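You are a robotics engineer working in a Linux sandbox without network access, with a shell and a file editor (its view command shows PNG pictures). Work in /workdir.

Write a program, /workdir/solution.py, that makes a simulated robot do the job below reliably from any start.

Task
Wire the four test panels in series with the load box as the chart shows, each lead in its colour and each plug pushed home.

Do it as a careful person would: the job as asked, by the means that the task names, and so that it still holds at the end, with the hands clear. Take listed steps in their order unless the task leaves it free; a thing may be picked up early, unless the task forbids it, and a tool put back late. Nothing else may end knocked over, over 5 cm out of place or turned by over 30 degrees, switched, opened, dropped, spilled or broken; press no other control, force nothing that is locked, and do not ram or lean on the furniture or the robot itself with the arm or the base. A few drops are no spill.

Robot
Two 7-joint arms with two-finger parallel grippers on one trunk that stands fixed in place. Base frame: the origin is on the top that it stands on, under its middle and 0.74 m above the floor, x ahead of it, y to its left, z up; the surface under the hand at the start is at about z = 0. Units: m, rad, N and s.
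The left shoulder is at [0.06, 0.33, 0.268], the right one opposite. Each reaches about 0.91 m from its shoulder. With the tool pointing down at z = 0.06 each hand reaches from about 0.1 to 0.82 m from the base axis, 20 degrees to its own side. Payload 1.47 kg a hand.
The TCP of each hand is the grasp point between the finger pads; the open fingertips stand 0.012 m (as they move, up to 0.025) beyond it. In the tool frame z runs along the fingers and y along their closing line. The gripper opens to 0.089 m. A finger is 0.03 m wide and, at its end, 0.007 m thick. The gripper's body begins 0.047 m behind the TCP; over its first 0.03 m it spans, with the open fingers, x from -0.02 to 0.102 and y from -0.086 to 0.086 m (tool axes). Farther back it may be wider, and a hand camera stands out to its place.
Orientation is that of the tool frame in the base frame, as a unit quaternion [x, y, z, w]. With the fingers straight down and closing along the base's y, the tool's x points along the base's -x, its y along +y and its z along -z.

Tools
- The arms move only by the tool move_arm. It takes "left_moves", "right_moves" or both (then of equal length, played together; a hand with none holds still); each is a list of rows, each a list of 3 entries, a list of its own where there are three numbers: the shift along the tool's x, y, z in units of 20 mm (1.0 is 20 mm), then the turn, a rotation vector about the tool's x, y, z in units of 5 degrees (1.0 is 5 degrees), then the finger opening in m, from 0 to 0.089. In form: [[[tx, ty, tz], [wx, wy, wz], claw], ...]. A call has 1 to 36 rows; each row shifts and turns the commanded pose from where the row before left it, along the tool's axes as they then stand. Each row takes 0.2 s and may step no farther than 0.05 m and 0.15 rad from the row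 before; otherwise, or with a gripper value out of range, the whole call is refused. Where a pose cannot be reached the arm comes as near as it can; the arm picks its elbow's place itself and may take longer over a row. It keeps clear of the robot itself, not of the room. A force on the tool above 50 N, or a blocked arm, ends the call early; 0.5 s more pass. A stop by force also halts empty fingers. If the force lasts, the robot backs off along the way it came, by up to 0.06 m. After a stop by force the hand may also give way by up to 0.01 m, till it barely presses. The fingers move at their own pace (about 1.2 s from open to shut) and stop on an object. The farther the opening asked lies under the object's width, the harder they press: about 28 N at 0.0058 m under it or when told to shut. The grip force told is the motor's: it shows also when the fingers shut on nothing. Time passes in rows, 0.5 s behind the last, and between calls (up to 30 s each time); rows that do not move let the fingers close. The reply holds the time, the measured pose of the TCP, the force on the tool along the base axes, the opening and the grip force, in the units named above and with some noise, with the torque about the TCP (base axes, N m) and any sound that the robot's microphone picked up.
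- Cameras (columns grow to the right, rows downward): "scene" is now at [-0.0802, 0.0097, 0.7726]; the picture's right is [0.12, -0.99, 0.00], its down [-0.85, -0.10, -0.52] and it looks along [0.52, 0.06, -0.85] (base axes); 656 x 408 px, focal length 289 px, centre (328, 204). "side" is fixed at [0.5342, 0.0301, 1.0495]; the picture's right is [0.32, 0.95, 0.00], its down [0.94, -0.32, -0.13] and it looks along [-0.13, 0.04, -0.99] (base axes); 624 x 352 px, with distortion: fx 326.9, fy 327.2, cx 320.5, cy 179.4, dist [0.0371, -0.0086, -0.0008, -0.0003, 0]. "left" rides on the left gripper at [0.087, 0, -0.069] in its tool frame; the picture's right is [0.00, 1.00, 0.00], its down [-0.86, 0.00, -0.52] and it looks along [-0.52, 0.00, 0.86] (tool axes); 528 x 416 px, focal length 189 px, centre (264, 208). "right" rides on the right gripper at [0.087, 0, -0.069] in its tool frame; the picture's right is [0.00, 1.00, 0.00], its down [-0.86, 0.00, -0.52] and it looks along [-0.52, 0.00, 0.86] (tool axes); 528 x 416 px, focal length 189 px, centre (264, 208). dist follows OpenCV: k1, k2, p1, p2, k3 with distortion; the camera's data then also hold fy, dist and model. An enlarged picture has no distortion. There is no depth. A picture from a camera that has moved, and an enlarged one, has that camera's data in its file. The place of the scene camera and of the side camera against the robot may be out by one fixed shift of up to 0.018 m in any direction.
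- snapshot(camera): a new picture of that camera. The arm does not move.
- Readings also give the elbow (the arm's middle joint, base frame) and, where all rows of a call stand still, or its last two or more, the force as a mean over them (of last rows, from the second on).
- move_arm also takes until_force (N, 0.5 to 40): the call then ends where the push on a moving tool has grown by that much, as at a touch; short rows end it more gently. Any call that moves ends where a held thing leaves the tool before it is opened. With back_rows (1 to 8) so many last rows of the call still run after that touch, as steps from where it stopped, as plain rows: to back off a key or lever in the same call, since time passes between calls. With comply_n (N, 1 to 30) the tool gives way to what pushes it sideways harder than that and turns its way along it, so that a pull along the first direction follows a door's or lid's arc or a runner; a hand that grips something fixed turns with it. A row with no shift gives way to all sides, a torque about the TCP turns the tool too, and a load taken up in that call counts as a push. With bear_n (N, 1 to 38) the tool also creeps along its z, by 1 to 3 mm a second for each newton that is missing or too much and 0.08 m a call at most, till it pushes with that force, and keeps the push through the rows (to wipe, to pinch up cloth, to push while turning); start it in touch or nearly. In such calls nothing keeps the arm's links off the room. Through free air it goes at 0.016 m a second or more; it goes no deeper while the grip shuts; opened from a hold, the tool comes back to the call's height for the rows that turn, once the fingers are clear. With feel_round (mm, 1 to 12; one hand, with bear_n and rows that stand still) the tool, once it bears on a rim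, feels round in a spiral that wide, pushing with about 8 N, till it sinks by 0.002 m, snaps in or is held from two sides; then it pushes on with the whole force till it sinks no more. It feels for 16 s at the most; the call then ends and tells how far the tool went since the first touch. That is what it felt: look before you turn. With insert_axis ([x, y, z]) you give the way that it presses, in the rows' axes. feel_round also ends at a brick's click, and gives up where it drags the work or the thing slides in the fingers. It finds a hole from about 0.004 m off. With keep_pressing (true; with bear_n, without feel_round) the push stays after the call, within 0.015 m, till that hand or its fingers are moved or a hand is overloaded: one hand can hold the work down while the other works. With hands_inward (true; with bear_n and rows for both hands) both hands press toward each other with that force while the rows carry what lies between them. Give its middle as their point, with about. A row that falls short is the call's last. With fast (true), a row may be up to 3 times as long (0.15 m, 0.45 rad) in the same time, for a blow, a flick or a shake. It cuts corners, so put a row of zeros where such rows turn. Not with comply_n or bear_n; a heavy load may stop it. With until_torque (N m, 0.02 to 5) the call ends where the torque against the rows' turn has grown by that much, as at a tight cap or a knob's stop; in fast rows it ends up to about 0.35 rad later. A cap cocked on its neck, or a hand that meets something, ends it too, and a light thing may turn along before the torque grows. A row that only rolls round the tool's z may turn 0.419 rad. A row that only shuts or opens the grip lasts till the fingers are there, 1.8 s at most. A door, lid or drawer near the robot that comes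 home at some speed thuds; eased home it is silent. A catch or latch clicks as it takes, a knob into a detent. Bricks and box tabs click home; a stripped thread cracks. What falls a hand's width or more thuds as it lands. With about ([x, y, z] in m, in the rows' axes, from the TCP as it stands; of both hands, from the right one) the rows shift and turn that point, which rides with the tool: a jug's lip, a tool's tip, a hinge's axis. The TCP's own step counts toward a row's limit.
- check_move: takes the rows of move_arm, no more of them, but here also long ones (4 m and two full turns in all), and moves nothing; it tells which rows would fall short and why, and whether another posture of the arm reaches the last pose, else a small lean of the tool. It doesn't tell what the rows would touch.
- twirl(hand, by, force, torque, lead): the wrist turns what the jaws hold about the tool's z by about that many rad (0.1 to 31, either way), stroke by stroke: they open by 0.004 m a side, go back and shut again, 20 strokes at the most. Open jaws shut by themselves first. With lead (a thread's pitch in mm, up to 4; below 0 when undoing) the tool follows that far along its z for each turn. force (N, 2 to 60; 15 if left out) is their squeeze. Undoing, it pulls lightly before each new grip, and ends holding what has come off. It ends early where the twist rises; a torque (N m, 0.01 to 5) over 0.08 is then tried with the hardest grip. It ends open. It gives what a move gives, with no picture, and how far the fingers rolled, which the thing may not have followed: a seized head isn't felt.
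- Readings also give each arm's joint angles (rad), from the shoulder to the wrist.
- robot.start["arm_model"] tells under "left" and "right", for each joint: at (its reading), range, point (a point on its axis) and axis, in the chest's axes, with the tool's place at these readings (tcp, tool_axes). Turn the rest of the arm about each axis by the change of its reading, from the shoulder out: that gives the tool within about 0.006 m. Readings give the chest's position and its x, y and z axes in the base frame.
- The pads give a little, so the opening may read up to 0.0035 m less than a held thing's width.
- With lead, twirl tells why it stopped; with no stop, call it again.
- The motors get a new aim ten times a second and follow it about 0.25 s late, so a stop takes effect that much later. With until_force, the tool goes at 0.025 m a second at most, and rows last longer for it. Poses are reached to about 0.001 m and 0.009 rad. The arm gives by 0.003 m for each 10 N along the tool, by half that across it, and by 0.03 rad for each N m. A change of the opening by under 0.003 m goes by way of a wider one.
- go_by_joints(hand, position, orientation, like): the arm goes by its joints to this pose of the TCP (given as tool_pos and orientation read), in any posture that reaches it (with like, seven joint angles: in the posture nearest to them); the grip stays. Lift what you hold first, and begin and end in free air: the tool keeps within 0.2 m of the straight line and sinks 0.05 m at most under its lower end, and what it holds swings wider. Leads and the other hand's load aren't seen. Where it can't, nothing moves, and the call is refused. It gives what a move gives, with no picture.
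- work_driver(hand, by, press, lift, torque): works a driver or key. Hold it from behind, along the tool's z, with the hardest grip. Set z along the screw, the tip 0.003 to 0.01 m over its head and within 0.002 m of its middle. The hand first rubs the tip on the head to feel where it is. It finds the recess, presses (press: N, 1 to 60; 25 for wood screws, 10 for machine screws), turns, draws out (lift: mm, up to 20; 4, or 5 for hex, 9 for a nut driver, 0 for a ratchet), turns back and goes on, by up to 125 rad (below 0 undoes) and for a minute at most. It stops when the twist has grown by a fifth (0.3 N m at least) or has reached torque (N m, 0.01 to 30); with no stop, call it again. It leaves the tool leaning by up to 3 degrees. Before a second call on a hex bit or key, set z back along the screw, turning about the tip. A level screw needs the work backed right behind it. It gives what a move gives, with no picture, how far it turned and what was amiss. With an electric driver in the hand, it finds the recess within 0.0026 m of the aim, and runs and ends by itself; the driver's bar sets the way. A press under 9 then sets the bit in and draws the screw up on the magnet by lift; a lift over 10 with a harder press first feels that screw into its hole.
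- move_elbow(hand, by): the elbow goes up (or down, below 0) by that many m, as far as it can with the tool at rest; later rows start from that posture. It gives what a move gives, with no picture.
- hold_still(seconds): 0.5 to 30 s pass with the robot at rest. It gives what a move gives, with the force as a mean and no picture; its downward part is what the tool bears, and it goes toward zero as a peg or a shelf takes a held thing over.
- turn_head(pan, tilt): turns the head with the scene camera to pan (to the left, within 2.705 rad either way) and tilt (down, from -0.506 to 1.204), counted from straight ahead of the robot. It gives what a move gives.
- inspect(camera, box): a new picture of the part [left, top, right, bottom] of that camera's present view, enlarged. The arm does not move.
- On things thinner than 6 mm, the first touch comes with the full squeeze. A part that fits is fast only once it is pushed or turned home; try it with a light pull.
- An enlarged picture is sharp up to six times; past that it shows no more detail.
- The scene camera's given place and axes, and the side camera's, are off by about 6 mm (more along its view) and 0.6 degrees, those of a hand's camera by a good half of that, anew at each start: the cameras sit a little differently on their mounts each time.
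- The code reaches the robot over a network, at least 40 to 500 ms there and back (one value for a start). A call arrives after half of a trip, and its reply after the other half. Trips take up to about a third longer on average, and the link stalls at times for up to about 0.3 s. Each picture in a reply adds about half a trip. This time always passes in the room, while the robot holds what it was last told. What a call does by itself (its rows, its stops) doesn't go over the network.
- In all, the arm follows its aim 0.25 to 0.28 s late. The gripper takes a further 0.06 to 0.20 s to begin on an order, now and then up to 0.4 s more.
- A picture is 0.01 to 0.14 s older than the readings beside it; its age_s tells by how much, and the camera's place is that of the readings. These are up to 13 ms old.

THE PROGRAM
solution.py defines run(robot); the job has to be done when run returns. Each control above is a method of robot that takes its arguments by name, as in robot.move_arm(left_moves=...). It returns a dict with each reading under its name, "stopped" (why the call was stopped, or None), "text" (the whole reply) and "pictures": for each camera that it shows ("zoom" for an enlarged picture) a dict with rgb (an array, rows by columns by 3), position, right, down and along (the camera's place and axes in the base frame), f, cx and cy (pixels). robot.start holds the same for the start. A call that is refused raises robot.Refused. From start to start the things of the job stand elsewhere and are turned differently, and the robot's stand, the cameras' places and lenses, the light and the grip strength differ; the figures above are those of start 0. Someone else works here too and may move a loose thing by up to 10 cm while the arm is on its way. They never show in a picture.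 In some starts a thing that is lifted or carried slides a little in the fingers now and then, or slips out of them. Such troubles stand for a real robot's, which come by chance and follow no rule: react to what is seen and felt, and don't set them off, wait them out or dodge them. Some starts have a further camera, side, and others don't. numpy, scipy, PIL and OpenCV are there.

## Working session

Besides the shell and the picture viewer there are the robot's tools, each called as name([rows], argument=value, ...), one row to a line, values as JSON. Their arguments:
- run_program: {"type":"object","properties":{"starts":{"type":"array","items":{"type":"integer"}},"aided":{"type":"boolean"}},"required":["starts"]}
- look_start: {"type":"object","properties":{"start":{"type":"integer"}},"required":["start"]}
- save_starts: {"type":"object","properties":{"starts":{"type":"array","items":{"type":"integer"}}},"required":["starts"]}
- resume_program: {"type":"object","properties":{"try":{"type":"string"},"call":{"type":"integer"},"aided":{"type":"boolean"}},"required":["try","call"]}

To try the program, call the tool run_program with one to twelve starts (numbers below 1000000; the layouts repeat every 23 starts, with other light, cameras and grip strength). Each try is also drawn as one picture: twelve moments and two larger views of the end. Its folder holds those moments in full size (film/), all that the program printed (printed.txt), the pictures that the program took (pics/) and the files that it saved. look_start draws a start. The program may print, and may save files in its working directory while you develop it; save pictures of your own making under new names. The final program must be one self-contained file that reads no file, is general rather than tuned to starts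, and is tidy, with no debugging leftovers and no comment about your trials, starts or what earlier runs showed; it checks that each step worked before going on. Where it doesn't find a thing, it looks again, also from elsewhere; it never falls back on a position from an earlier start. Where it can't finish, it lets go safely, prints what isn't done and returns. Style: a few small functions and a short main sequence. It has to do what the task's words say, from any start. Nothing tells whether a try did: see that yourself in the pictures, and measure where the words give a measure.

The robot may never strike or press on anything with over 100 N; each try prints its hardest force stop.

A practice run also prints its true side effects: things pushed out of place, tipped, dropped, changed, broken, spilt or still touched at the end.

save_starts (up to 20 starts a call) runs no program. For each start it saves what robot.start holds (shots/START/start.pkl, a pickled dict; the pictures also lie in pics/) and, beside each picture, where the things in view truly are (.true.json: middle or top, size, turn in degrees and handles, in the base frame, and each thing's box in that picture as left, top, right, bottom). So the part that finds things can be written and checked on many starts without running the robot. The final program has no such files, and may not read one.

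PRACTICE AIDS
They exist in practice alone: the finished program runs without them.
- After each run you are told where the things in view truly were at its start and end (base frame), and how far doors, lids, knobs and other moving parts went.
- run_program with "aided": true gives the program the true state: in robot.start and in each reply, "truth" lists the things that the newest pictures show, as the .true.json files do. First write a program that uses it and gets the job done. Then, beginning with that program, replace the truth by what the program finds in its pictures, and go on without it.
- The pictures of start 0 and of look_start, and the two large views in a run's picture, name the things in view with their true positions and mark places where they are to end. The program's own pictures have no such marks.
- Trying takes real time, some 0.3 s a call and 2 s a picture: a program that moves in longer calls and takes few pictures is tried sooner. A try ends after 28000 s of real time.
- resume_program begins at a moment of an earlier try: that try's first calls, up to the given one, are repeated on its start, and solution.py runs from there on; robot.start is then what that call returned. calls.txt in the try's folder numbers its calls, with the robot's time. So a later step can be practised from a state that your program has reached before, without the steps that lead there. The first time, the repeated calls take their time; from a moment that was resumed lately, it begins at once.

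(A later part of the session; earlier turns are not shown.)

```bash
cd /workdir && cat src/p0_head.py src/p1_arm.py src/p2_row.py
```

```text
"""Wires four test panels in series with the load box, as the chart shows."""
import itertools
from dataclasses import dataclass

import cv2
import numpy as np
from scipy import ndimage
from scipy.optimize import least_squares
from scipy.spatial import cKDTree
from scipy.spatial.transform import Rotation

# The row of boxes and the wall to its left, in m. The ten sockets are numbered from the left.
BOX_PITCH, BOX_WIDTH, BOX_HEIGHT = 0.135, 0.111, 0.058
SOCKET_GAP, SOCKET_Z, DISC_RADIUS = 0.0585, 0.034, 0.0135
WALL_FROM_MIDDLE = 0.585

# The chart, the inner loops first.
WIRES = [("blue", 1, 2), ("blue", 7, 8), ("blue", 3, 6), ("red", 0, 4), ("black", 5, 9)]

# A plug, in m. Its place is the middle of its square body.
PLUG_SIDE, PLUG_BODY, PLUG_PIN, PLUG_BOOT = 0.013, 0.028, 0.014, 0.010
CABLE_LENGTH, CABLE_STEP = 0.385, 0.004

# The robot, in m.
SHOULDER = np.array([0.06, 0.33, 0.268])
UPPER_ARM, FOREARM, WRIST_SET, WRIST = 0.2977, 0.3512, 0.076, 0.247
ELBOW_ROOM, HAND_ROOM = 0.14, 0.095
CAMERA_IN_TOOL = np.array([0.087, 0.0, -0.069])
FINGER_REACH, AJAR = 0.0253, 0.025
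GRIP_BEHIND = 0.005
PIN_AHEAD = GRIP_BEHIND + PLUG_BODY / 2 + PLUG_PIN
HOVER_Z, CARRY_Z = 0.15, 0.082
UP = np.array([0.0, 0.0, 1.0])


class Trouble(Exception):
    """A step did not work out."""


def heading(yaw):
    return np.array([np.cos(yaw), np.sin(yaw), 0.0])


def at_height(point, z):
    return np.array([point[0], point[1], z])


def wrap(angle):
    return (angle + np.pi) % (2 * np.pi) - np.pi


def tool_axes(yaw, lean=0.0):
    """Fingers down with the camera on the side that yaw points to; lean swings them that way."""
    return Rotation.from_euler("ZY", [yaw, -lean]).as_matrix() @ np.diag([1.0, -1.0, -1.0])


# ---------------------------------------------------------------- arms and cameras

class View:
    """A picture with its camera's place. mount corrects that: a shift and a turn in camera axes."""

    def __init__(self, picture, mount=np.zeros(6)):
        axes = np.column_stack([picture[key] for key in ("right", "down", "along")])
        self.picture = picture
        self.rgb = picture["rgb"]
        self.origin = picture["position"] + axes @ mount[:3]
        self.axes = axes @ Rotation.from_rotvec(mount[3:]).as_matrix()
        self.focal = picture["f"]
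        self.centre = np.array([picture["cx"], picture["cy"]]) - 0.5

    def project(self, points):
        local = (points - self.origin) @ self.axes
        return self.centre + self.focal * local[..., :2] / np.maximum(local[..., 2:], 1e-3)

    def sees(self, points):
        pixels = self.project(points)
        return np.all((pixels >= 0) & (pixels <= np.array(self.rgb.shape[1::-1]) - 1), axis=-1)

    def colours(self, grid):
        """The colours at a two-dimensional array of points."""
        pixels = self.project(grid).astype(np.float32)
        return cv2.remap(self.rgb.astype(np.float32), pixels, None, cv2.INTER_LINEAR,
                         borderMode=cv2.BORDER_REPLICATE)

    def at_level(self, points, z):
        """Where the sight lines through these points pass the height z."""
        rays = points - self.origin
        return self.origin + rays * (z - self.origin[2]) / rays[..., 2:]


def take_picture(robot, camera, box=None):
    if box is None:
        return robot.snapshot(camera=camera)["pictures"][camera]
    return robot.inspect(camera=camera, box=[int(round(edge)) for edge in box])["pictures"]["zoom"]


def box_around(view, points, most=6.0):
    """The smallest part of a full view, in its proportions, that holds these points."""
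    size = np.array(view.rgb.shape[1::-1])
    pixels = np.clip(view.project(np.atleast_2d(points)), 0, size)
    half = size * np.clip(np.max(np.ptp(pixels, axis=0) / size), 1 / most, 1) / 2
    middle = np.clip((pixels.min(axis=0) + pixels.max(axis=0)) / 2, half, size - half)
    return np.r_[middle - half, middle + half]


class Arm:
    """One arm with its hand camera, moved by poses in the base frame."""

    def __init__(self, robot, name):
        self.robot, self.name = robot, name
        self.side = 1 if name == "left" else -1
        self.shoulder = SHOULDER * [1, self.side, 1]
        self.reply = robot.start
        self.claw = AJAR
        self.mount = np.zeros(6)
        self.parked = False
        self.wall_y = np.inf
        self.sounds = ""

    def read(self, what):
        return np.array(self.reply[f"{self.name}_{what}"])

    @property
    def position(self):
        return self.read("tool_pos")

    @property
    def axes(self):
        return Rotation.from_quat(self.read("orientation")).as_matrix()

    def send(self, rows, **options):
        self.parked = False
        for first in range(0, len(rows), 36):
            self.reply = self.robot.move_arm(**{f"{self.name}_moves": rows[first:first + 36]}, **options)
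            self.sounds += "".join(line for line in self.reply["text"].splitlines() if line.startswith("heard"))
            if self.reply["stopped"]:
                return False
        return True

    def move(self, *poses, step=0.03, **options):
        """Goes straight from pose to pose, each a place and axes. Tells whether nothing stopped it."""
        place, axes, rows = self.position, self.axes, []
        for goal, goal_axes in poses:
            turn = Rotation.from_matrix(axes.T @ goal_axes).as_rotvec()
            count = int(max(np.linalg.norm(goal - place) / step, np.linalg.norm(turn) / 0.12)) + 1
            for _ in range(count):
                shift = axes.T @ (goal - place) / count
                rows.append([(shift / 0.02).tolist(), (np.degrees(turn) / count / 5).tolist(), self.claw])
                axes = axes @ Rotation.from_rotvec(turn / count).as_matrix()
            place = goal
        return self.send(rows, **options)

    def rest(self, rows=1, **options):
        return self.send([[[0, 0, 0], [0, 0, 0], self.claw]] * rows, **options)

    def set_claw(self, opening):
        self.claw = opening
        self.rest()

    def links(self, place, yaw, lean):
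        """With the elbow straight up: the arm's bearing, and how its upper arm and forearm tilt."""
        x, y, high = place - WRIST * tool_axes(yaw, lean)[:, 2] - self.shoulder
        out = np.hypot(x, y) - WRIST_SET
        span = np.hypot(out, high)
        bend = np.arccos(np.clip((UPPER_ARM ** 2 + span ** 2 - FOREARM ** 2) / (2 * UPPER_ARM * span), -1, 1))
        upper = np.arctan2(out, high) - bend
        return np.arctan2(y, x), upper, np.arctan2(out - UPPER_ARM * np.sin(upper), high - UPPER_ARM * np.cos(upper))

    def swing(self, place, yaw=0.0, lean=0.0):
        """Takes the empty hand through free air and ends elbow up. Long ways are split, as they would bulge."""
        if np.linalg.norm((place - self.position)[:2]) > 0.45:
            self.swing((place + self.position) / 2)
        bearing, upper, fore = self.links(place, yaw, lean)
        second, fourth = upper - 0.1773, fore + 0.2225
        posture = [-self.side * bearing, second, 0, fourth - second, 0, np.pi - fourth, self.side * (yaw - bearing)]
        self.parked = False
        self.reply = self.robot.go_by_joints(
            hand=self.name, position=place.tolist(), like=[float(angle) for angle in posture],
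            orientation=Rotation.from_matrix(tool_axes(yaw, lean)).as_quat().tolist())
        if self.reply["stopped"]:
            raise Trouble(f"the {self.name} arm was stopped on its way")

    def reaches(self, place, yaw, lean=0.0):
        """Whether the hand gets there and above it without winding up, clear of the other arm and the wall."""
        place = at_height(place, max(place[2], HOVER_Z))
        wrist = place - WRIST * tool_axes(yaw, lean)[:, 2]
        own, other = (np.linalg.norm((wrist - self.shoulder * [1, sign, 1])[:2]) for sign in (1, -1))
        bearing, upper, fore = self.links(place, yaw, lean)
        # Close to its shoulder the arm cannot fold any further and throws its elbow outward.
        elbow_y = self.shoulder[1] + UPPER_ARM * (np.sin(upper) * np.sin(bearing) if own > 0.225 else self.side)
        return (own > 0.19 and other > 0.175 and fore - upper > 0.5 and abs(yaw - bearing) < 2.85
                and self.side * place[1] > 0.5 * place[2] - 0.37
                and max(elbow_y + ELBOW_ROOM, place[1] + HAND_ROOM) < self.wall_y)

    def swing_camera(self, eye, yaw, lean=0.0):
        """Takes the camera to this place, or as little inward, ahead or below it as the arm needs."""
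        place = eye - tool_axes(yaw, lean) @ CAMERA_IN_TOOL
        shifts = np.array(list(itertools.product(range(5), range(0, -12, -1), range(0, -4, -1)))) * 0.02
        for shift in sorted(shifts * [1, self.side, eye[2] > 0.4], key=np.linalg.norm):
            if self.reaches(place + shift, yaw, lean):
                return self.swing(place + shift, yaw, lean)
        raise Trouble(f"the {self.name} camera does not get to its view")

    def settle(self, place, axes):
        for _ in range(3):
            if np.linalg.norm(place - self.position) > 0.0009:
                self.move((self.position + 0.8 * (place - self.position), axes))

    def rise(self, height):
        if self.position[2] < height - 0.005:
            self.move((at_height(self.position, height), self.axes))

    def park(self):
        if not self.parked:
            self.rise(0.16)
            self.swing(at_height(self.shoulder + [0.28, 0, 0], 0.5))
            self.parked = True

    def look(self, box=None):
        return View(take_picture(self.robot, self.name, box), self.mount)

    def look_at(self, points):
        """An enlarged view that holds these points."""
        start, axes = self.robot.start["pictures"][self.name], self.axes
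        full = dict(start, position=self.position + axes @ CAMERA_IN_TOOL, right=axes[:, 1],
                    down=axes @ [-0.856, 0, -0.517], along=axes @ [-0.517, 0, 0.856])
        return self.look(box_around(View(full, self.mount), points))


# ---------------------------------------------------------------- the boxes

class Row:
    """The ten sockets. A plug goes into one along its yaw."""

    def __init__(self, red_discs):
        along = red_discs[0] - red_discs[-1]
        self.yaw = np.arctan2(-along[0], along[1])
        self.inward, self.left = heading(self.yaw), heading(self.yaw + np.pi / 2)
        self.sockets = np.array([disc - gap * self.left for disc in red_discs for gap in (0, SOCKET_GAP)])
        self.middle = at_height(self.sockets.mean(axis=0), 0)

    def point(self, before, left, z=0.0):
        return self.middle - before * self.inward + left * self.left + z * UP

    def before(self, socket, gap=0.012):
        """Where the fingers are while the pin that they hold stands so far before this socket."""
        return self.sockets[socket] - (gap + PIN_AHEAD) * self.inward

    def aside(self, points):
        return (points - self.middle) @ self.left

    def side_of(self, wire):
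        return np.copysign(1, self.aside(self.sockets[list(wire[1:])]).sum())

    def distance(self, points):
        """How far these points are from the block of boxes, seen from above."""
        before = (self.middle - points) @ self.inward
        beside = np.abs(self.aside(points)) - 2 * BOX_PITCH - BOX_WIDTH / 2
        return np.hypot(np.maximum(before, 0), np.maximum(beside, 0))


def redness(rgb):
    return (rgb[..., 0] - rgb[..., 1]) / (rgb[..., 0] + rgb[..., 1] + 20)


def spot_row(robot):
    """Finds the boxes roughly with the head camera, by their red discs and red plus signs."""
    x, y = np.meshgrid(np.arange(0.3, 0.7, 0.004), np.arange(-0.3, 0.3, 0.004))
    middle = np.stack([x, y, np.full_like(x, SOCKET_Z)], axis=-1)
    bench = np.array([[0.35, 0.55, 0], [0.35, -0.55, 0], [0.7, 0, BOX_HEIGHT]])
    view = View(take_picture(robot, "scene", box_around(View(take_picture(robot, "scene")), bench)))
    red = ramp(redness(cv2.GaussianBlur(view.rgb.astype(np.float32), (0, 0), 1.0)), 0.08, 0.33)
    finds = []
    for yaw in np.radians(np.arange(-25, 26)):
        steps = np.outer(BOX_PITCH * np.arange(2, -3, -1), heading(yaw + np.pi / 2))
        marks = np.vstack([steps, steps + 0.017 * heading(yaw) + (BOX_HEIGHT - SOCKET_Z) * UP])
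        score = np.mean([cv2.remap(red, view.project(middle + mark).astype(np.float32), None, cv2.INTER_LINEAR)
                         for mark in marks], axis=0)
        finds.append((score.max(), middle.reshape(-1, 3)[score.argmax()] + steps))
    score, discs = max(finds, key=lambda find: find[0])
    log('row', score, discs[2])  #D
    if score < 0.4:
        raise Trouble("the boxes were not found")
    return Row(discs)


def red_disc_pixel(view, guess, row):
    """The middle of the red socket disc near guess, or None unless all of it shows."""
    across, up = np.meshgrid(np.arange(-0.04, 0.04, 0.00025), np.arange(-0.06, 0.06, 0.00025))
    grid = guess + across[..., None] * row.left + up[..., None] * UP
    colours = cv2.GaussianBlur(view.colours(grid), (0, 0), 1.5)
    red = (colours[..., 0] - colours[..., 1]) * view.sees(grid)
    mask = red > 0.6 * np.median(red[view.sees(grid)]) + 0.4 * np.percentile(red, 97)
    outlines, _ = cv2.findContours(mask.astype(np.uint8), cv2.RETR_EXTERNAL, cv2.CHAIN_APPROX_NONE)
    for outline in outlines:
        area = cv2.contourArea(outline)
        if not 0.6 < area * 0.00025 ** 2 / (np.pi * DISC_RADIUS ** 2) < 1.7:
            continue
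        (u, v), sizes, angle = cv2.fitEllipse(outline)
        oval = cv2.ellipse(np.zeros(mask.shape, np.uint8), ((u, v), sizes, angle), 1, -1) > 0
        blob = cv2.drawContours(np.zeros(mask.shape, np.uint8), [outline], 0, 1, -1) > 0
        if np.sum(oval ^ blob) < 0.045 * area and mask[blob].mean() > 0.87:
            return view.project(grid[0, 0] + 0.00025 * (u * row.left + v * UP))
    return None


def fit_discs(sightings, discs):
    """Fits the red discs and both camera mounts to the sightings. Also gives the mean misfit in rad."""
    def misfit(values):
        places, mounts = values[:15].reshape(5, 3), values[15:].reshape(2, 6)
        seen = [(View(picture, mounts[hand]).project(places[box]) - pixel) / picture["f"] / 0.001
                for hand, box, picture, pixel in sightings]
        return np.r_[np.ravel(seen), (places[:, 2] - SOCKET_Z) / 0.0002, np.ravel(np.diff(places, 2, axis=0)) / 0.001,
                     np.ravel(mounts / np.repeat([0.01, 0.02], 3))]

    fit = least_squares(misfit, np.r_[np.ravel(discs), np.zeros(12)], loss="soft_l1", x_scale=0.001)
    return fit.x[:15].reshape(5, 3), fit.x[15:].reshape(2, 6), 0.001 * np.abs(fit.fun[:2 * len(sightings)]).mean()


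def picture_row(arms, row):
    """Pictures of the sockets from several sides with each hand, as (hand, picture)."""
    looks = [(90, 0, 0.16, 0.28, 0.28), (90, 0, 0.10, 0.17, 0.22), (0, 35, 0.11, 0.0, 0.26),
             (-90, 30, 0.11, 0.03, 0.25), (-90, 0, 0.16, -0.02, 0.28)]
    pictures = []
    for hand, arm in enumerate(arms):
        arm.wall_y = row.middle[1] + WALL_FROM_MIDDLE
        for turn, lean, before, aside, z in looks:
            try:
                arm.swing_camera(row.point(before, SOCKET_GAP / 2 + arm.side * aside, z),
                                 row.yaw + arm.side * np.radians(turn), np.radians(lean))
                pictures.append((hand, arm.look().picture))
            except (Trouble, arm.robot.Refused) as trouble:
                print(f"Leaving out one view of the sockets: {trouble}.")
                log('TROUBLE', trouble)  #D
        arm.park()
    return pictures


def sight_discs(arms, row, pictures):
    """The red discs that show near where this row has them, as (hand, box, picture, pixel)."""
    sightings = []
    for (hand, picture), (box, disc) in itertools.product(pictures, enumerate(row.sockets[::2])):
        view = View(picture, arms[hand].mount)
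        pixel = red_disc_pixel(view, disc, row) if view.sees(disc) else None
        if pixel is not None:
            sightings.append((hand, box, picture, pixel))
    return sightings


def measure_row(arms, rough, pictures):
    """The sockets' exact places from the hands' pictures of them; that also trues the hand cameras."""
    guesses = [Row(rough.sockets[::2] + [x, y, 0]) for x, y in itertools.product((0, -0.018, 0.018), repeat=2)]
    row = max(guesses, key=lambda guess: len(sight_discs(arms, guess, pictures)))
    for _ in range(2):
        sightings = sight_discs(arms, row, pictures)
        if min(np.bincount([sighting[0] for sighting in sightings], minlength=2)) < 6:
            raise Trouble("the sockets were not seen clearly")
        discs, mounts, misfit = fit_discs(sightings, row.sockets[::2])
        log('cal', len(sightings), misfit, 0, discs.T.ravel(), 'MOUNT', mounts.round(5).tolist())  #D
        if misfit > 0.004:
            raise Trouble("the views of the sockets do not agree")
        row = Row(discs)
        for arm, mount in zip(arms, mounts):
            arm.mount, arm.wall_y = mount, row.middle[1] + WALL_FROM_MIDDLE
    return row


def find_row(robot, arms):
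    for pan, tilt in ((0.0, 0.75), (0.3, 0.9), (-0.3, 0.9)):
        robot.turn_head(pan=pan, tilt=tilt)
        try:
            rough = spot_row(robot)
            return measure_row(arms, rough, picture_row(arms, rough))
        except Trouble as trouble:
            print(f"Looking again: {trouble}.")
            log('TROUBLE', trouble)  #D
    raise Trouble("the sockets were not found")
```

```bash
cd /workdir && cat src/p3_leads.py src/p4_hand.py
```

```text
# ---------------------------------------------------------------- the leads

@dataclass(eq=False)
class Plug:
    colour: str
    place: np.ndarray
    yaw: float
    score: float = 1.0
    socket: int = None
    mate: "Plug" = None
    cable: np.ndarray = None
    curl: float = 0.0

    def point(self, ahead, left=0.0):
        return (self.place + np.multiply.outer(ahead, heading(self.yaw))
                + np.multiply.outer(left, heading(self.yaw + np.pi / 2)))

    def covers(self, points, along, across):
        ahead, left = ((points - self.place) @ heading(self.yaw + turn) for turn in (0, np.pi / 2))
        return (np.abs(ahead) < along) & (np.abs(left) < across)


def ramp(values, none, full):
    return np.clip((values - none) / (full - none), 0, 1)


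class TableMap:
    """A view laid flat on the table, with how strongly each cell shows each colour of lead."""
    CELL = 0.001

    def __init__(self, view, row, middle, half_size):
        self.view = view
        self.corner = middle[:2] - half_size
        x, y = np.meshgrid(*(np.arange(0, 2 * half, self.CELL) for half in half_size), indexing="ij")
        self.grid = np.stack([x, y, 0 * x], axis=-1) + at_height(self.corner, PLUG_SIDE / 2)
        beside_boxes = (row.distance(self.grid) > 0.001) & (row.distance(view.at_level(self.grid, BOX_HEIGHT)) > 0.001)
        self.seen = view.sees(self.grid) & beside_boxes
        self.rgb = view.colours(self.grid)
        usual = np.median(self.rgb[self.seen & (row.distance(self.grid) < 0.3)], axis=0)
        tint = cv2.blur(self.rgb, (5, 5)) / usual
        foreign = ndimage.minimum_filter((tint[..., 2] > 1.17 * tint[..., 0]) & beside_boxes, 41)
        self.off_table = ndimage.maximum_filter(foreign, 53) & self.seen
        self.seen &= ~self.off_table
        ground = cv2.medianBlur(np.where(self.seen[..., None], self.rgb, usual).astype(np.uint8), 61) + 1.0
        red, green, blue = np.moveaxis(cv2.GaussianBlur(self.rgb, (0, 0), 0.6) / ground, -1, 0)
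        self.shows = {"blue": ramp(blue - red, 0.12, 0.55) * ramp(blue, 0.5, 0.8) * self.seen,
                      "red": ramp(red - green, 0.08, 0.38) * self.seen,
                      "black": ramp(red, 0.68, 0.46) * ramp(blue - red, 0.5, 0.3) * ramp(red - green, 0.2, 0.08)
                      * self.seen}
        self.anything = np.clip(sum(self.shows.values()), 0, 1)

    def sample(self, layer, points):
        cells = np.moveaxis((points[..., :2] - self.corner) / self.CELL, -1, 0)
        return ndimage.map_coordinates(layer, cells, order=1, output=float)

    def clutter(self, plug, own_cable):
        """The cells that show something other than this plug and this stretch of its cable."""
        taken = self.anything > 0.5
        points = self.grid[taken]
        body = cKDTree(plug.point(np.linspace(-0.02, 0.01, 16))[:, :2]).query(points[:, :2])[0]
        line = np.vstack([plug.point(np.linspace(0.01, 0.028, 10)), own_cable])
        taken[taken] = (body > 0.0105) & (cKDTree(line[:, :2]).query(points[:, :2])[0] > 0.0045)
        return taken


def patch(ahead, left):
    """Points a millimetre apart over a rectangle given by its bounds in mm, as ahead and left in m."""
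    return np.reshape(np.meshgrid(np.arange(ahead[0], ahead[1] + 0.5), np.arange(left[0], left[1] + 0.5)),
                      (2, -1)) / 1000


PLUG_PATTERN = [
    (1.00, patch((-13, 13), (-5.5, 5.5))),
    (0.15, patch((10, 13), (-5.5, 5.5))),
    (0.30, patch((-32, -16), (-1, 1))),
    (-0.35, patch((15.5, 20), (-6, 6))),
    (-0.15, patch((20, 30), (-1, 1))),
    (-0.35, np.hstack([patch((-13, 13), (8, 12)), patch((-13, 13), (-12, -8))])),
    (-0.25, np.hstack([patch((-22, -16), (5, 8)), patch((-22, -16), (-8, -5))])),
]


def plug_kernel(yaw):
    kernel = np.zeros((71, 71), np.float32)
    for weight, (ahead, left) in PLUG_PATTERN:
        cells = Plug("", np.zeros(3), yaw).point(ahead, left)[:, :2] / TableMap.CELL + 35
        low = np.floor(cells).astype(int)
        for corner in itertools.product((0, 1), repeat=2):
            share = np.prod(1 - np.abs(cells - low - corner), axis=1)
            np.add.at(kernel, tuple((low + corner).T), weight * share / len(cells))
    return kernel


def find_plugs(table, colour, seated, least=1.0):
    """The plugs of this colour that lie on the table, the clearest first."""
    layer = table.shows[colour].astype(np.float32)
    for plug in seated:
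        layer[plug.covers(table.grid, 0.024, 0.008)] = 0.5
    yaws = np.radians(np.arange(-180, 180, 4))
    scores = np.array([cv2.filter2D(layer, -1, plug_kernel(yaw), borderType=cv2.BORDER_CONSTANT)
                       for yaw in yaws])
    best, plugs = scores.max(axis=0), []
    while best.max() > least:
        cell = np.unravel_index(best.argmax(), best.shape)
        by_yaw = scores[:, cell[0], cell[1]]
        weights = np.maximum(by_yaw - by_yaw.max() + 0.06, 0)
        plugs.append(Plug(colour, table.grid[cell], np.angle(weights @ np.exp(1j * yaws)), best[cell]))
        best[plugs[-1].covers(table.grid, 0.024, 0.0105)] = 0
    return plugs


def trace_cable(table, plug, others):
    """Follows the cable from a plug for its known length, along all smooth ways at once.

    Gives the cheapest way as (cost, points, curl) for each other plug as its end, and for any end under None.
    """
    step, turns = CABLE_STEP, np.array([0, 0.05, -0.05, 0.13, -0.13, 0.25, -0.25, 0.45, -0.45])
    layer = np.maximum(table.shows[plug.colour], np.maximum(0.55 * table.anything, 0.4 * ~table.seen))
    layer = cv2.GaussianBlur(layer, (0, 0), 0.8)
    tail = -PLUG_BODY / 2 - PLUG_BOOT
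    places, yaws, costs = plug.point(np.array([tail])), np.array([plug.yaw + np.pi]), np.zeros(1)
    history, ends = [], {}
    for count in range(1, int(1.15 * CABLE_LENGTH / step)):
        parents = np.repeat(np.arange(len(costs)), len(turns))
        turn = np.tile(turns, len(costs))
        yaws = yaws[parents] + turn
        places = places[parents] + step * np.column_stack([np.cos(yaws), np.sin(yaws), 0 * yaws])
        costs = costs[parents] + 10 * turn ** 2 + 3 * (1 - table.sample(layer, places)) ** 2
        order = np.argsort(costs)
        cells = np.round(np.column_stack([places[order, :2] / 0.0015, yaws[order] / 0.07])) @ [1e8, 1e4, 1]
        keep = order[np.sort(np.unique(cells, return_index=True)[1])[:2500]]
        places, yaws, costs = places[keep], yaws[keep], costs[keep]
        history.append((places, parents[keep]))
        length_cost = ((count * step - CABLE_LENGTH) / 0.01) ** 2
        for other in [None, *others]:
            total = costs + length_cost
            if other:
                total = total + (np.sum((places - other.point(tail)) ** 2, axis=1) / 0.003 ** 2
                                 + (wrap(yaws - other.yaw) / 0.3) ** 2)
            if other not in ends or total.min() < ends[other][0]:
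                ends[other] = total.min(), count, total.argmin(), yaws[total.argmin()] - plug.yaw - np.pi
    ways = {}
    for other, (cost, count, index, curl) in ends.items():
        points = []
        for places, parents in reversed(history[:count]):
            points.append(places[index])
            index = parents[index]
        ways[other] = cost, np.array(points[::-1]), curl
    return ways


def pairings(plugs):
    """Every way to join plugs in twos, where a plug may also stay alone (joined to None)."""
    if not plugs:
        yield []
        return
    for mate in [None, *plugs[1:]]:
        for rest in pairings([plug for plug in plugs[1:] if plug is not mate]):
            yield [(plugs[0], mate), *rest]


def join_plugs(table, plugs):
    """Gives each plug its cable and the plug at that cable's other end."""
    ways = {plug: trace_cable(table, plug, [other for other in plugs if other is not plug]) for plug in plugs}

    def cost(a, b):
        if b is None:
            return 13
        as_laid = any({a.socket, b.socket} == set(wire[1:]) for wire in WIRES)
        return 8 * np.log((ways[a][b][0] + ways[b][a][0]) / 8) - 15 * as_laid

    best = min(pairings(plugs), key=lambda pairs: sum(cost(*pair) for pair in pairs))
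    for plug, mate in best + [(b, a) for a, b in best if b]:
        plug.mate = mate
        plug.cable, plug.curl = ways[plug][mate][1:]
        plug.cost = ways[plug][mate][0]  #D
        plug.certainty = min([sum(cost(*q) for q in pairs) for pairs in pairings(plugs) if (plug, mate) not in pairs and (mate, plug) not in pairs], default=99) - sum(cost(*q) for q in best)  #D


def hidden_mate(plug):
    """A stand-in for the unseen plug at the far end of this plug's cable."""
    along = plug.cable[-1] - plug.cable[-4]
    yaw = np.arctan2(along[1], along[0])
    return Plug(plug.colour, plug.cable[-1] + (PLUG_BOOT + PLUG_BODY / 2) * heading(yaw), yaw, score=0.0,
                mate=plug, cable=plug.cable[::-1], curl=-plug.curl)


# ---------------------------------------------------------------- handling a plug

def check_grip(arm):
    if abs(arm.read("width") - PLUG_SIDE) > 0.002:
        raise Trouble("no plug sits squarely between the fingers")


def held_outline(arm, level):
    """Looks at the held plug against two backgrounds. Gives how far ahead its body and its pin seem to end."""
    ahead, aside = np.arange(0.014, 0.05, 0.0001), np.arange(-0.006, 0.00605, 0.0001)
    grid = np.stack(np.meshgrid(ahead, aside, level, indexing="ij"), axis=-1)[:, :, 0]
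    edges = []
    for shift in (None, [0.012, 0.012, 0.0]):
        if shift:
            arm.move((arm.position + arm.axes @ shift, arm.axes), until_force=5)
        check_grip(arm)
        points = arm.position + grid @ arm.axes.T
        rgb = cv2.GaussianBlur(arm.look_at(points.reshape(-1, 3)).colours(points), (0, 0), 2)
        edges.append(np.linalg.norm(np.gradient(np.log(rgb + 15), axis=(0, 1)), axis=-1))
    across_pin, along_pin = np.min(edges, axis=0)
    rims = np.minimum(*(across_pin[:220, np.abs(aside - side * 0.0034) < 0.0007].mean(axis=1) for side in (1, -1)))
    front = np.flatnonzero((rims > 0.4 * rims.max()) & (rims == ndimage.maximum_filter1d(rims, 15)))[-1]
    stripes = np.log(along_pin[front:, np.abs(aside) < 0.0026].mean(axis=1) + 1e-6)
    plain, striped = np.percentile(stripes, 10), np.median(stripes[10:70])
    if striped - plain < 1.4:
        raise Trouble("the held plug's pin does not show")
    return ahead[front], ahead[front + np.argmax(np.cumsum(stripes - (plain + striped) / 2))]


def held_pin(arm, level):
    """Where the pin's tip is in tool axes and how far it points upward, for a plug gripped at this level."""
    def on_sight_line(ahead, down):
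        eye_ahead, _, eye_down = CAMERA_IN_TOOL
        return eye_ahead + (ahead - eye_ahead) * (down - eye_down) / (level - eye_down)

    front, tip = held_outline(arm, level)
    pitches, rim = np.arange(-0.55, 0.35, 0.005), 0.41 * PLUG_SIDE
    face_down = level - PLUG_BODY * np.maximum(np.sin(pitches), 0)
    face_ahead = on_sight_line(front, face_down + rim * np.cos(pitches)) - rim * np.sin(pitches)
    tip_down = face_down - PLUG_PIN * np.sin(pitches)
    best = np.argmin(np.abs(on_sight_line(tip, tip_down) - face_ahead - PLUG_PIN * np.cos(pitches)))
    pin = np.array([on_sight_line(tip, tip_down[best]), 0.0, tip_down[best]])
    log_held(arm, pin, pitches[best], 'level %.1f face %.1f' % (level * 1000, face_ahead[best] * 1000))  #D
    if not (-0.45 < pitches[best] < 0.21 and 0.015 < face_ahead[best] < 0.029):
        raise Trouble("the plug has shifted in the fingers")
    return pin, pitches[best]


def grip_plug(arm, plug, landing):
    """Comes down at the landing, brushes in to the plug and grips it. Gives its level along the tool."""
    axes = tool_axes(plug.yaw)
    low = FINGER_REACH + (0.005 if landing.ahead or landing.left else 0.0017)
    over = FINGER_REACH + PLUG_SIDE + 0.002

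    def pose(ahead, left, z):
        return at_height(plug.point(ahead - GRIP_BEHIND, left), z), axes

    arm.move(pose(landing.ahead, landing.left, CARRY_Z - 0.01))
    arm.settle(*pose(landing.ahead, landing.left, CARRY_Z - 0.01))
    way = [pose(landing.ahead, landing.left, over), pose(landing.ahead, 0, over), pose(landing.ahead, 0, low),
           pose(0, 0, low)]
    arm.move(*way, step=0.005, until_force=5)
    if np.linalg.norm(arm.position - way[-1][0]) > 0.0035:
        raise Trouble("the fingers met something on their way to a plug")
    arm.set_claw(0.0)
    check_grip(arm)
    level = arm.position[2] - PLUG_SIDE / 2
    if landing.draw_back:
        arm.move(pose(-landing.draw_back, 0, low + 0.001), step=0.005, until_force=6)
    return level


def grip_cable(arm, place, yaw):
    arm.swing(at_height(place, HOVER_Z), yaw)
    arm.claw = 0.016
    arm.move((at_height(place, CARRY_Z), tool_axes(yaw)))
    arm.settle(at_height(place, CARRY_Z), tool_axes(yaw))
    arm.move((at_height(place, FINGER_REACH + 0.0005), tool_axes(yaw)), step=0.004, until_force=4)
    arm.set_claw(0.0)
    if not 0.0007 < arm.read("width") < 0.006:
        raise Trouble("the fingers did not get hold of one cable")


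def carry(arm, place, yaw):
    """Lifts what the hand holds over the plugged leads and takes it along. Gives way if its cable pulls."""
    lifted = at_height(arm.position, CARRY_Z)
    if not arm.move((lifted, arm.axes), (at_height(place, CARRY_Z), tool_axes(yaw)), step=0.02, until_force=5):
        arm.move((0.7 * arm.position + 0.3 * lifted, arm.axes), step=0.01)
        raise Trouble("a lead got caught or slipped out while it was carried")


def lay_down(arm):
    """Lowers what the hand holds to the table, lets go of it and rises."""
    if arm.read("width") > 0.0015 and arm.position[2] > FINGER_REACH + 0.008:
        arm.move((at_height(arm.position, FINGER_REACH + 0.003), arm.axes), step=0.005, until_force=3)
    let_go(arm)


def let_go(arm):
    arm.set_claw(AJAR)
    back = arm.position - 0.011 * at_height(arm.axes[:, 0], 0) + 0.006 * UP
    arm.move((back, arm.axes), (at_height(back, max(back[2], CARRY_Z)), arm.axes), step=0.015, until_force=8)
    arm.rise(HOVER_Z)


def push_in(arm, row, force, **options):
    arm.rest(8, bear_n=force, insert_axis=(arm.axes.T @ row.inward).tolist(), **options)


def insert_plug(arm, row, socket, level):
    """From above and before a socket, sets the held plug's pin into it and pushes the plug on."""
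    goal = row.sockets[socket]
    for aside in (0.012, 0.012 + 0.02 * arm.side):
        carry(arm, row.before(socket, 0.024) + aside * row.left, row.yaw)
        pin, pitch = held_pin(arm, level)
        axes = tool_axes(row.yaw, -pitch)

        def depth():
            return (arm.position + arm.axes @ pin - goal) @ row.inward

        start = goal - 0.006 * row.inward - axes @ pin + 0.0005 * UP
        if not arm.move((start - 0.003 * row.inward, axes), (start, axes), step=0.005, until_force=5):
            raise Trouble("the plug did not get down to its socket")
        arm.settle(start, axes)
        arm.move((arm.position + 0.02 * row.inward, arm.axes), step=0.0015, until_force=4)
        log('   touch depth', round(depth() * 1000, 1), (arm.position + arm.axes @ pin - goal) * 1000)  #D
        check_grip(arm)
        if depth() < 0.003:
            push_in(arm, row, 15, feel_round=5)
        if depth() > 0.003:
            push_in(arm, row, 18)
        log('   final depth', round(depth() * 1000, 1), (arm.position + arm.axes @ pin - goal) * 1000)  #D
        if "snap" in arm.sounds or depth() > 0.6 * PLUG_PIN:
            return
        arm.move((start - 0.012 * row.inward, axes), step=0.005)
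    raise Trouble("a plug did not go into its socket")


def standing_out(arm, row, socket):
    """Looks straight down on a socket. Gives how far its plug is from home, or infinity if none shows."""
    rear = row.sockets[socket] - PLUG_BODY * row.inward
    poses = [(at_height(rear, HOVER_Z) - CAMERA_IN_TOOL[0] * heading(yaw), yaw)
             for yaw in row.yaw - arm.side * np.array([0, 0.6, -0.6, 1.2, -1.2, 1.8])]
    arm.swing(*max(poses, key=lambda pose: arm.reaches(*pose)))
    plug = Plug("", rear, row.yaw)
    view = arm.look_at(plug.point(np.array([0.035, -0.035]), np.array([0.04, -0.04])))
    out, aside = np.arange(-0.02, 0.02, 0.0001), np.arange(-0.012, 0.01205, 0.0001)
    rgb = cv2.GaussianBlur(view.colours(plug.point(*np.meshgrid(-out, aside, indexing="ij"))), (0, 0), 2)
    steps = np.linalg.norm(np.gradient(np.log(rgb + 15), axis=1), axis=-1)
    flanks = np.min([[steps[:, np.abs(aside - skew - side * PLUG_SIDE / 2) < 0.0013].max(axis=1) for side in (1, -1)]
                     for skew in (0, -0.001, 0.001, -0.002, 0.002)], axis=1)
    bodies = np.median(flanks[:, (out > -0.012) & (out < -0.002)], axis=1)
    end = out[np.argmax(np.cumsum(np.minimum(flanks[bodies.argmax()] / bodies.max(), 1) - 0.5))]
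    log_home(row, socket, bodies.max(), end)  #D
    return end if bodies.max() > 0.04 else np.inf


def grip_seated(arm, row, socket):
    """Grips the plug in this socket by its rear. Tells whether there is one."""
    place, axes = row.before(socket, 0.007 - PLUG_PIN) + (FINGER_REACH - 0.006) * UP, tool_axes(row.yaw)
    arm.swing(at_height(place, HOVER_Z), row.yaw)
    arm.move((at_height(place, CARRY_Z), axes))
    arm.settle(at_height(place, CARRY_Z), axes)
    if not arm.move((place, axes), step=0.005, until_force=4):
        raise Trouble("the fingers met something on their way to a seated plug")
    arm.set_claw(0.0)
    return arm.read("width") > PLUG_SIDE - 0.003
```

```bash
cd /workdir && cat src/p5_job.py; python3 dev/sum.py 021 | sed -n 2,3p; cat dev/sum.py
```

```text
# ---------------------------------------------------------------- the job

@dataclass
class Landing:
    """Where the fingers come down, counted from their grip, and how far they draw a covered pin back."""
    ahead: float
    left: float
    draw_back: float


class Bench:
    """The robot at its bench, and which sockets it has filled."""

    def __init__(self, robot):
        self.robot = robot
        self.arms = [Arm(robot, "left"), Arm(robot, "right")]
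        self.row = None
        self.filled = {}
        self.home = {}
        for arm in self.arms:
            arm.set_claw(AJAR)

    def use(self, arms):
        """Works with the first of these arms from now on, and parks the other."""
        if not arms:
            raise Trouble("no arm gets there")
        if arms[0] is not self.arm:
            self.arm.park()
        self.arm = arms[0]
        return self.arm

    def arms_for(self, *poses):
        """The arms that reach all these poses of place and yaw, the best placed first."""
        able = [arm for arm in self.arms if all(arm.reaches(*pose) for pose in poses)]
        return sorted(able, key=lambda arm: (
            max(np.linalg.norm(place - arm.shoulder) for place, _ in poses) - 0.1 * (arm is self.arm)))

    def arms_to_take(self, table, plug, *poses):
        """The arms that can grip this plug where it lies and bring it to these poses."""
        return [arm for arm in self.arms_for((plug.point(-GRIP_BEHIND), plug.yaw), *poses)
                if plug.score and self.landing(table, plug, arm)]

    def at_socket(self, socket):
        return [(self.row.before(socket, gap), self.row.yaw) for gap in (-PLUG_PIN, 0.024)]

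    def map_table(self, before, aside):
        eye = self.row.point(before, aside, 0.55)
        pose = eye - tool_axes(self.row.yaw) @ CAMERA_IN_TOOL, self.row.yaw
        arm = self.use(self.arms_for(pose) or [self.arms[int(eye[1] < 0)]])
        arm.swing_camera(eye, self.row.yaw)
        halves = [arm.look([left, 52, left + 198, 208]).picture for left in (66, 264)]
        view = View(dict(halves[0], rgb=np.hstack([half["rgb"] for half in halves])), arm.mount)
        return TableMap(view, self.row, view.origin - 0.13 * self.row.inward, np.array([0.22, 0.48]))

    def survey(self, colour):
        """Looks down on the table until all plugs of this colour are found and paired by their cables."""
        sockets = [socket for wire in WIRES if wire[0] == colour for socket in wire[1:]]
        aside = 1.5 * self.row.aside(self.row.sockets[sockets]).mean()
        surveys = []
        for before, outward in ((0.06, 0.0), (-0.05, 0.14), (0.1, -0.14)):
            table = self.map_table(before, aside + outward * np.copysign(1, aside))
            seated = self.seated_plugs(table, colour)
            loose = find_plugs(table, colour, seated)
            plugs = seated + loose[:len(sockets) - len(seated)]
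            join_plugs(table, plugs)
            log_survey(table, plugs, loose)  #D
            surveys.append((sum(plug.mate is not None for plug in plugs) + len(plugs), table, plugs))
            if surveys[-1][0] == 2 * len(sockets):
                break
        return max(surveys, key=lambda survey: survey[0])[1:]

    def seated_plugs(self, table, colour):
        """The seated plugs of this colour, each where it shows on the map."""
        return [Plug(colour, table.view.at_level(self.row.sockets[socket] - PLUG_BODY / 2 * self.row.inward,
                                                 PLUG_SIDE / 2), self.row.yaw, socket=socket)
                for socket in self.filled if self.filled[socket] == colour]

    def room_for_hand(self, table, place, yaw):
        """Whether the hand, down on the table there, keeps off the boxes, the seated plugs and the wall."""
        hand = Plug("", place, yaw)
        outline = hand.point(np.array([0.12, 0.12, 0.03, 0.03, -0.07, -0.07]),
                             np.array([0.03, -0.03, 0.075, -0.075, 0.04, -0.04]))
        seated = self.row.sockets[list(self.filled)] - PLUG_BODY * self.row.inward
        return (self.row.distance(hand.point(*patch((-16, 16), (-47, 47)))).min() > 0.004
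                and self.row.distance(outline[2:4] - 0.03 * self.row.inward).min() > 0
                and not hand.covers(seated, 0.027, 0.042).any()
                and not table.sample(table.off_table, outline).any())

    def landing(self, table, plug, arm):
        """The nearest place from which the fingers get to the plug without trapping a cable, or None."""
        clutter = table.clutter(plug, plug.cable[:25])
        bulky = ndimage.binary_opening(clutter, np.ones((7, 7)))
        ahead, left = patch((-17, 17), (-21, 21))

        def covered(layer, shift_ahead, shift_left):
            return table.sample(layer, plug.point(ahead + shift_ahead - GRIP_BEHIND, left + shift_left)).sum() > 8

        pin_covered = table.sample(clutter, plug.point(*patch((10, 32), (-12, 12)))).sum() > 12
        shifts = itertools.product(np.arange(-48, 53, 4) / 1000, np.arange(-40, 41, 5) / 1000)
        for shift in sorted(shifts, key=lambda shift: abs(shift[0]) + 2 * abs(shift[1])):
            landing = Landing(*shift, draw_back=(0.025 - min(shift[0], 0)) * (pin_covered or shift[0] < 0))
            stops = [plug.point(a - GRIP_BEHIND, b) for a, b in (shift, (shift[0], 0), (0, 0), (-landing.draw_back, 0))]
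            if (not covered(clutter, *shift) and not covered(bulky, shift[0], 0)
                    and all(arm.reaches(stop, plug.yaw) for stop in stops)
                    and all(self.room_for_hand(table, stop, plug.yaw) for stop in stops)):
                return landing
        return None

    def put_aside(self, table, plug, socket, slack=0.0):
        """Lays a plug, held so far along its cable, in the nearest clear place on its own side of its mate."""
        row, arm = self.row, self.arm
        yaw = row.yaw if slack < 0.1 else np.arctan2(arm.axes[1, 0], arm.axes[0, 0])
        side = 1 if socket in [wire[1] for wire in WIRES] else -1
        others = cKDTree(np.vstack([table.grid[table.clutter(plug, plug.cable)], row.sockets])[:, :2])
        behind = min(slack, 0.08) * row.inward
        spots = [row.point(before, aside) - behind for before, aside in patch((8, 26), (-42, 42)).T * 10]

        def merit(spot):
            place, away = spot + behind, np.linalg.norm(spot - plug.place)
            mate = plug.mate.place if plug.mate else plug.cable[-1]
            return (min(others.query(place[:2])[0], 0.04) + 0.6 * min(away - slack, 0.04) - 0.12 * away
                    + min(0.3 - slack - np.linalg.norm(spot - mate), 0)
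                    + 0.2 * min(side * (place - mate) @ row.left, 0.06)
                    + bool(self.arms_for((place, row.yaw), *self.at_socket(socket))))

        carry(arm, max((spot for spot in spots if arm.reaches(spot, yaw)), default=arm.position, key=merit), yaw)
        lay_down(arm)

    def pick(self, arms, plug):
        """Looks at a plug from close by and takes it. Gives its level along the tool."""
        arm = self.use(arms)
        arm.swing(at_height(plug.point(-GRIP_BEHIND), HOVER_Z), plug.yaw)
        view = arm.look_at(plug.point(np.array([0.075, 0.075, -0.09]), np.array([0.08, -0.08, 0.0])))
        table = TableMap(view, self.row, plug.place, np.array([0.12, 0.12]))
        near = [other for other in find_plugs(table, plug.colour, self.seated_plugs(table, plug.colour), least=0.85)
                if plug.covers(other.place, 0.025, 0.009) and abs(wrap(other.yaw - plug.yaw)) < 0.4]
        if not near:
            log_pick(table, plug, None)  #D
            raise Trouble(f"a {plug.colour} plug is no longer where it was seen")
        near[0].cable = trace_cable(table, near[0], [])[None][1]
        landing = self.landing(table, near[0], arm)
        log_pick(table, near[0], landing)  #D
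        if landing is None:
            raise Trouble(f"there is no room to grip a {plug.colour} plug")
        return grip_plug(arm, near[0], landing)

    def draw_out(self, table, plug, socket, failures):
        """Takes a plug that cannot be gripped where it lies by its cable, and lays it in the clear."""
        holds = []
        for rank, index in enumerate(np.roll(np.arange(4, len(plug.cable) - 15, 2), -3 * failures)):
            along = plug.cable[index - 3] - plug.cable[index + 3]
            grip = Plug(plug.colour, plug.cable[index], np.arctan2(along[1], along[0]))
            if index > 18:
                grip.yaw = wrap(2 * grip.yaw) / 2
            if (self.arms_for((grip.place, grip.yaw)) and self.room_for_hand(table, grip.place, grip.yaw)
                    and table.sample(table.shows[plug.colour], plug.cable[index - 3:index + 4]).min() > 0.4):
                clutter = table.clutter(plug, plug.cable[max(index - 15, 0):index + 15])
                crowding = table.sample(clutter, grip.point(*patch((-18, 18), (-17, 17)))).sum()
                holds.append((rank + crowding, index, grip))
        if not holds:
            raise Trouble(f"there is no room to grip a {plug.colour} lead")
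        _, index, grip = min(holds)
        log('DRAW OUT', index, grip.place, grip.yaw)  #D
        grip_cable(self.use(self.arms_for((grip.place, grip.yaw))), grip.place, grip.yaw)
        self.put_aside(table, plug, socket, slack=0.025 + CABLE_STEP * index)

    def plug_in(self, table, plug, socket, failures):
        """Brings a loose plug into its socket, or else to a better place for the next attempt."""
        log('PLUG_IN', plug.colour, plug.place, round(np.degrees(plug.yaw)), '->', socket)  #D
        direct = self.arms_to_take(table, plug, *self.at_socket(socket))
        arms = direct or self.arms_to_take(table, plug)
        crowded = not arms or self.landing(table, plug, arms[0]) != Landing(0, 0, 0)
        if not arms or failures % 4 == 3 or (crowded and failures % 4 == 1):
            return self.draw_out(table, plug, socket, failures)
        arm, level = arms[0], self.pick(arms, plug)
        if not direct:
            return self.put_aside(table, plug, socket)
        lane = self.row.before(socket, np.clip(self.row.distance(arm.position) - PIN_AHEAD, 0.024, 0.08))
        if arm.reaches(lane, self.row.yaw):
            carry(arm, lane, self.row.yaw)
        arm.sounds = ""
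        try:
            insert_plug(arm, self.row, socket, level)
        except Trouble:
            check_grip(arm)
            self.put_aside(table, plug, socket)
            raise
        self.filled[socket], self.home[socket] = plug.colour, "snap" in arm.sounds
        let_go(arm)
        if not self.home[socket]:
            self.push_again(socket)

    def push_again(self, socket):
        """Grips a seated plug anew and pushes it home, giving way sideways so that it does not jam."""
        if not grip_seated(self.arm, self.row, socket):
            del self.filled[socket]
            raise Trouble("a plug has come out of its socket")
        self.arm.sounds = ""
        push_in(self.arm, self.row, 22, comply_n=1.5)
        self.home[socket] |= "snap" in self.arm.sounds
        let_go(self.arm)

    def see_home(self, socket):
        """Pushes the plug in this socket again if it seems to stand out at all. Tells whether it is home."""
        arm = self.use(self.arms_for(*self.at_socket(socket)))
        if standing_out(arm, self.row, socket) > 0.001:
            self.push_again(socket)
            self.home[socket] = standing_out(arm, self.row, socket) < 0.0025
        return self.home[socket]

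    def unplug(self, table, plug):
        log('UNPLUG', plug.socket)  #D
        arm = self.use(self.arms_for(*self.at_socket(plug.socket)))
        grip_seated(arm, self.row, plug.socket)
        arm.move((arm.position - 0.025 * self.row.inward, arm.axes), step=0.002)
        del self.filled[plug.socket]
        check_grip(arm)
        self.put_aside(table, plug, plug.socket)

    def choose(self, table, wire, plugs, failures):
        """The plug to move next for this wire, and its socket. A lead's ends must not cross, or it twists."""
        colour, left, right = wire
        for plug in plugs:
            if plug.socket in (left, right):
                return plug.mate or hidden_mate(plug), left + right - plug.socket
        leads = [(plug, plug.mate or hidden_mate(plug)) for plug in plugs if plug.socket is None]
        leads = [sorted(lead, key=lambda plug: -plug.curl - 3 * self.row.aside(plug.place))
                 for lead in leads if lead[1].socket is None]
        if not leads:
            raise Trouble(f"no free {colour} lead was found")
        lead = max(leads, key=lambda lead: self.row.side_of(wire) * self.row.aside(lead[0].place + lead[1].place))

        def bother(end):
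            across = (self.row.before(wire[1 + end]) - lead[1 - end].place) * (-1) ** end
            return (20 * max(0.07 - across @ self.row.left, 0) + 2 * max(np.linalg.norm(across) - 0.22, 0)
                    + 2 * (not lead[end].score) + 0.6 * (not self.arms_to_take(table, lead[end])))

        end = sorted((0, 1), key=bother)[failures // 2 % 2]
        return lead[end], wire[1 + end]

    def make_way(self, wire, failures):
        """Moves a plug of this wire's lead away from where the inner loops go. Tells whether none had to."""
        row, side = self.row, self.row.side_of(wire)
        table, plugs = self.survey(wire[0])
        plugs.sort(key=lambda plug: side * row.aside(plug.place))
        outward = [side * row.aside(plug.place) for plug in plugs]
        if failures > 1 or not plugs or outward[0] > 0.27 or row.distance(plugs[0].place) > 0.25:
            return True
        plug, aside = (plugs[-1], 0.40) if outward[-1] < 0.36 else (plugs[0], 0.31)
        log('MAKE WAY', plug.colour, np.round(outward, 3), aside)  #D
        spots = [(row.point(before, side * (aside - less)), row.yaw)
                 for less in (0, 0.025) for before in (np.clip(row.distance(plug.place), 0.1, 0.13), 0.075)]
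        spot = max(spots, key=lambda spot: bool(self.arms_to_take(table, plug, spot)))
        self.pick(self.arms_to_take(table, plug, spot), plug)
        carry(self.arm, *spot)
        lay_down(self.arm)
        return False

    def lay_wire(self, wire, failures):
        """Takes the next step that this wire needs. Tells whether it needed none."""
        table, plugs = self.survey(wire[0])
        ends = [plug for plug in plugs if plug.socket in wire[1:]]
        wrong = [end for end in ends if not self.home[end.socket]
                 or (end.mate and end.mate not in ends and (len(ends) == 2 or end.mate.socket is not None))]
        if wrong:
            self.unplug(table, wrong[-1])
        elif len(ends) < 2:
            self.plug_in(table, *self.choose(table, wire, plugs, failures), failures)
        return len(ends) == 2 and not wrong

    def check_wire(self, wire, failures):
        """Tells whether one lead joins this wire's sockets with both plugs home, and else works on that."""
        return self.lay_wire(wire, failures) and all([self.see_home(socket) for socket in wire[1:]])

    def persist(self, step, wire, most=12):
        """Repeats a step until it finds nothing left to do. Tells whether that was so from the first."""
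        failures = 0
        for count in range(most):
            try:
                if step(wire, failures):
                    return count == 0
                failures = 0
            except (Trouble, self.robot.Refused) as trouble:
                print(f"Trying again: {trouble}.")
                log('TROUBLE', trouble)  #D
                failures += 1
                self.free_hand()
        return False

    def free_hand(self):
        if self.arm.claw < AJAR:
            lay_down(self.arm)
        self.arm.rise(HOVER_Z)

    def clear_hands(self):
        self.free_hand()
        for arm in self.arms:
            arm.park()


def wire_up(bench):
    """Lays all leads, then goes over them until all are right. Gives the wires that were not seen to be."""
    bench.clear_hands()
    bench.row = find_row(bench.robot, bench.arms)
    for wire in WIRES[3:]:
        bench.persist(bench.make_way, wire, most=4)
    for wire in WIRES:
        bench.persist(bench.lay_wire, wire)
    for _ in range(3):
        doubtful = [wire for wire in WIRES if not bench.persist(bench.check_wire, wire, most=8)]
        if not doubtful:
            break
    return doubtful


def run(robot):
    bench, undone = Bench(robot), WIRES
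    try:
        undone = wire_up(bench)
    except (Trouble, robot.Refused) as trouble:
        print(f"Giving up: {trouble}.")
        log('TROUBLE FATAL', trouble)  #D
    try:
        bench.clear_hands()
    except (Trouble, robot.Refused) as trouble:
        print(f"The hands are not parked: {trouble}.")
    for colour, first, second in undone:
        print(f"Not done: the {colour} lead between sockets {first + 1} and {second + 1} from the left.")
    if not undone:
        print("All five leads are in and every plug is home.")
    log_end(bench)  #D
140 ends: calls 514 real 2036 cpu 263 F21 ey0.50 out (-0.6, 0.2) there is no room to grip a blue plug [42, 47, 78]; there is no room to grip a red plug [208, 340, 345]; DRAW OUT [211, 369, 409]; LEANT [219, 220, 224, 225, 226]+26; a lead got caught or slipped out while i [220]; OUT-OF-REACH [223]; the left arm was stopped on its way [226, 228, 230, 232, 234]+9; the plug has shifted in the fingers [406]
145 ends: calls 456 real 2120 cpu 293 F21 ey0.51 out (-0.7, 0.3) MAKE WAY [32]; DRAW OUT [173, 192, 211, 233, 257]+1; the fingers did not get hold of one cabl [198]; a lead got caught or slipped out while i [219, 243, 265]
import sys,glob,re,collections
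for d in sorted(glob.glob(f'/workdir/runs/{sys.argv[1]}_*'),key=lambda d:int(d.split('start')[1])):
    L=open(d+'/log.txt').read().split('\n'); n=0; ev=[]; outs=[]; ends=[]; fm=0; ey=0
    for l in L:
        m=re.match(r'(\d+) ',l)
        if m:
            n=int(m.group(1)); f=re.search(r' F \[(.*?)\]',l)
            if f: fm=max(fm,sum(float(x)**2 for x in f.group(1).split(','))**.5)
            f=re.search(r' ey (\S+)',l)
            if f: ey=max(ey,abs(float(f.group(1))))
            if 'leant' in l: ev.append((n,'LEANT'))
            if 'thud' in l: ev.append((n,'THUD'))
            if 'REFUSED' in l: ev.append((n,'REFUSED'))
            if 'push_again>push_in' in l: ev.append((n,'REPUSH'))
            if 'out of reach' in l: ev.append((n,'OUT-OF-REACH'))
        if l.startswith('TROUBLE'): ev.append((n,l[8:48]))
        if l.startswith(('DRAW','UNPLUG','MAKE')): ev.append((n,l[:8]))
        if l.startswith('HOME'): outs.append(float(l.split('out ')[1].split()[0]))
        if l.startswith('END'):
            v=[float(x) for x in re.search(r'\[(.*?)\]',l).group(1).split()]; ends.append(l.split()[2][-1] if abs(v[0]+12)<2.2 and abs(v[1])<3 and abs(v[2])<2 else '_')
    g=collections.defaultdict(list)
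    for k,e in ev: g[e].append(k)
    print(d.split('_start')[1],'OK' if ''.join(ends)=='deeedkeeek' else 'ends:'+''.join(ends),'calls',n,L[-2][:20],'F%.0f ey%.2f'%(fm,ey),'out',(min(outs),max(outs)) if outs else '','; '.join(f"{e} {v[:5]}{'+%d'%(len(v)-5) if len(v)>5 else ''}" for e,v in g.items()))
```

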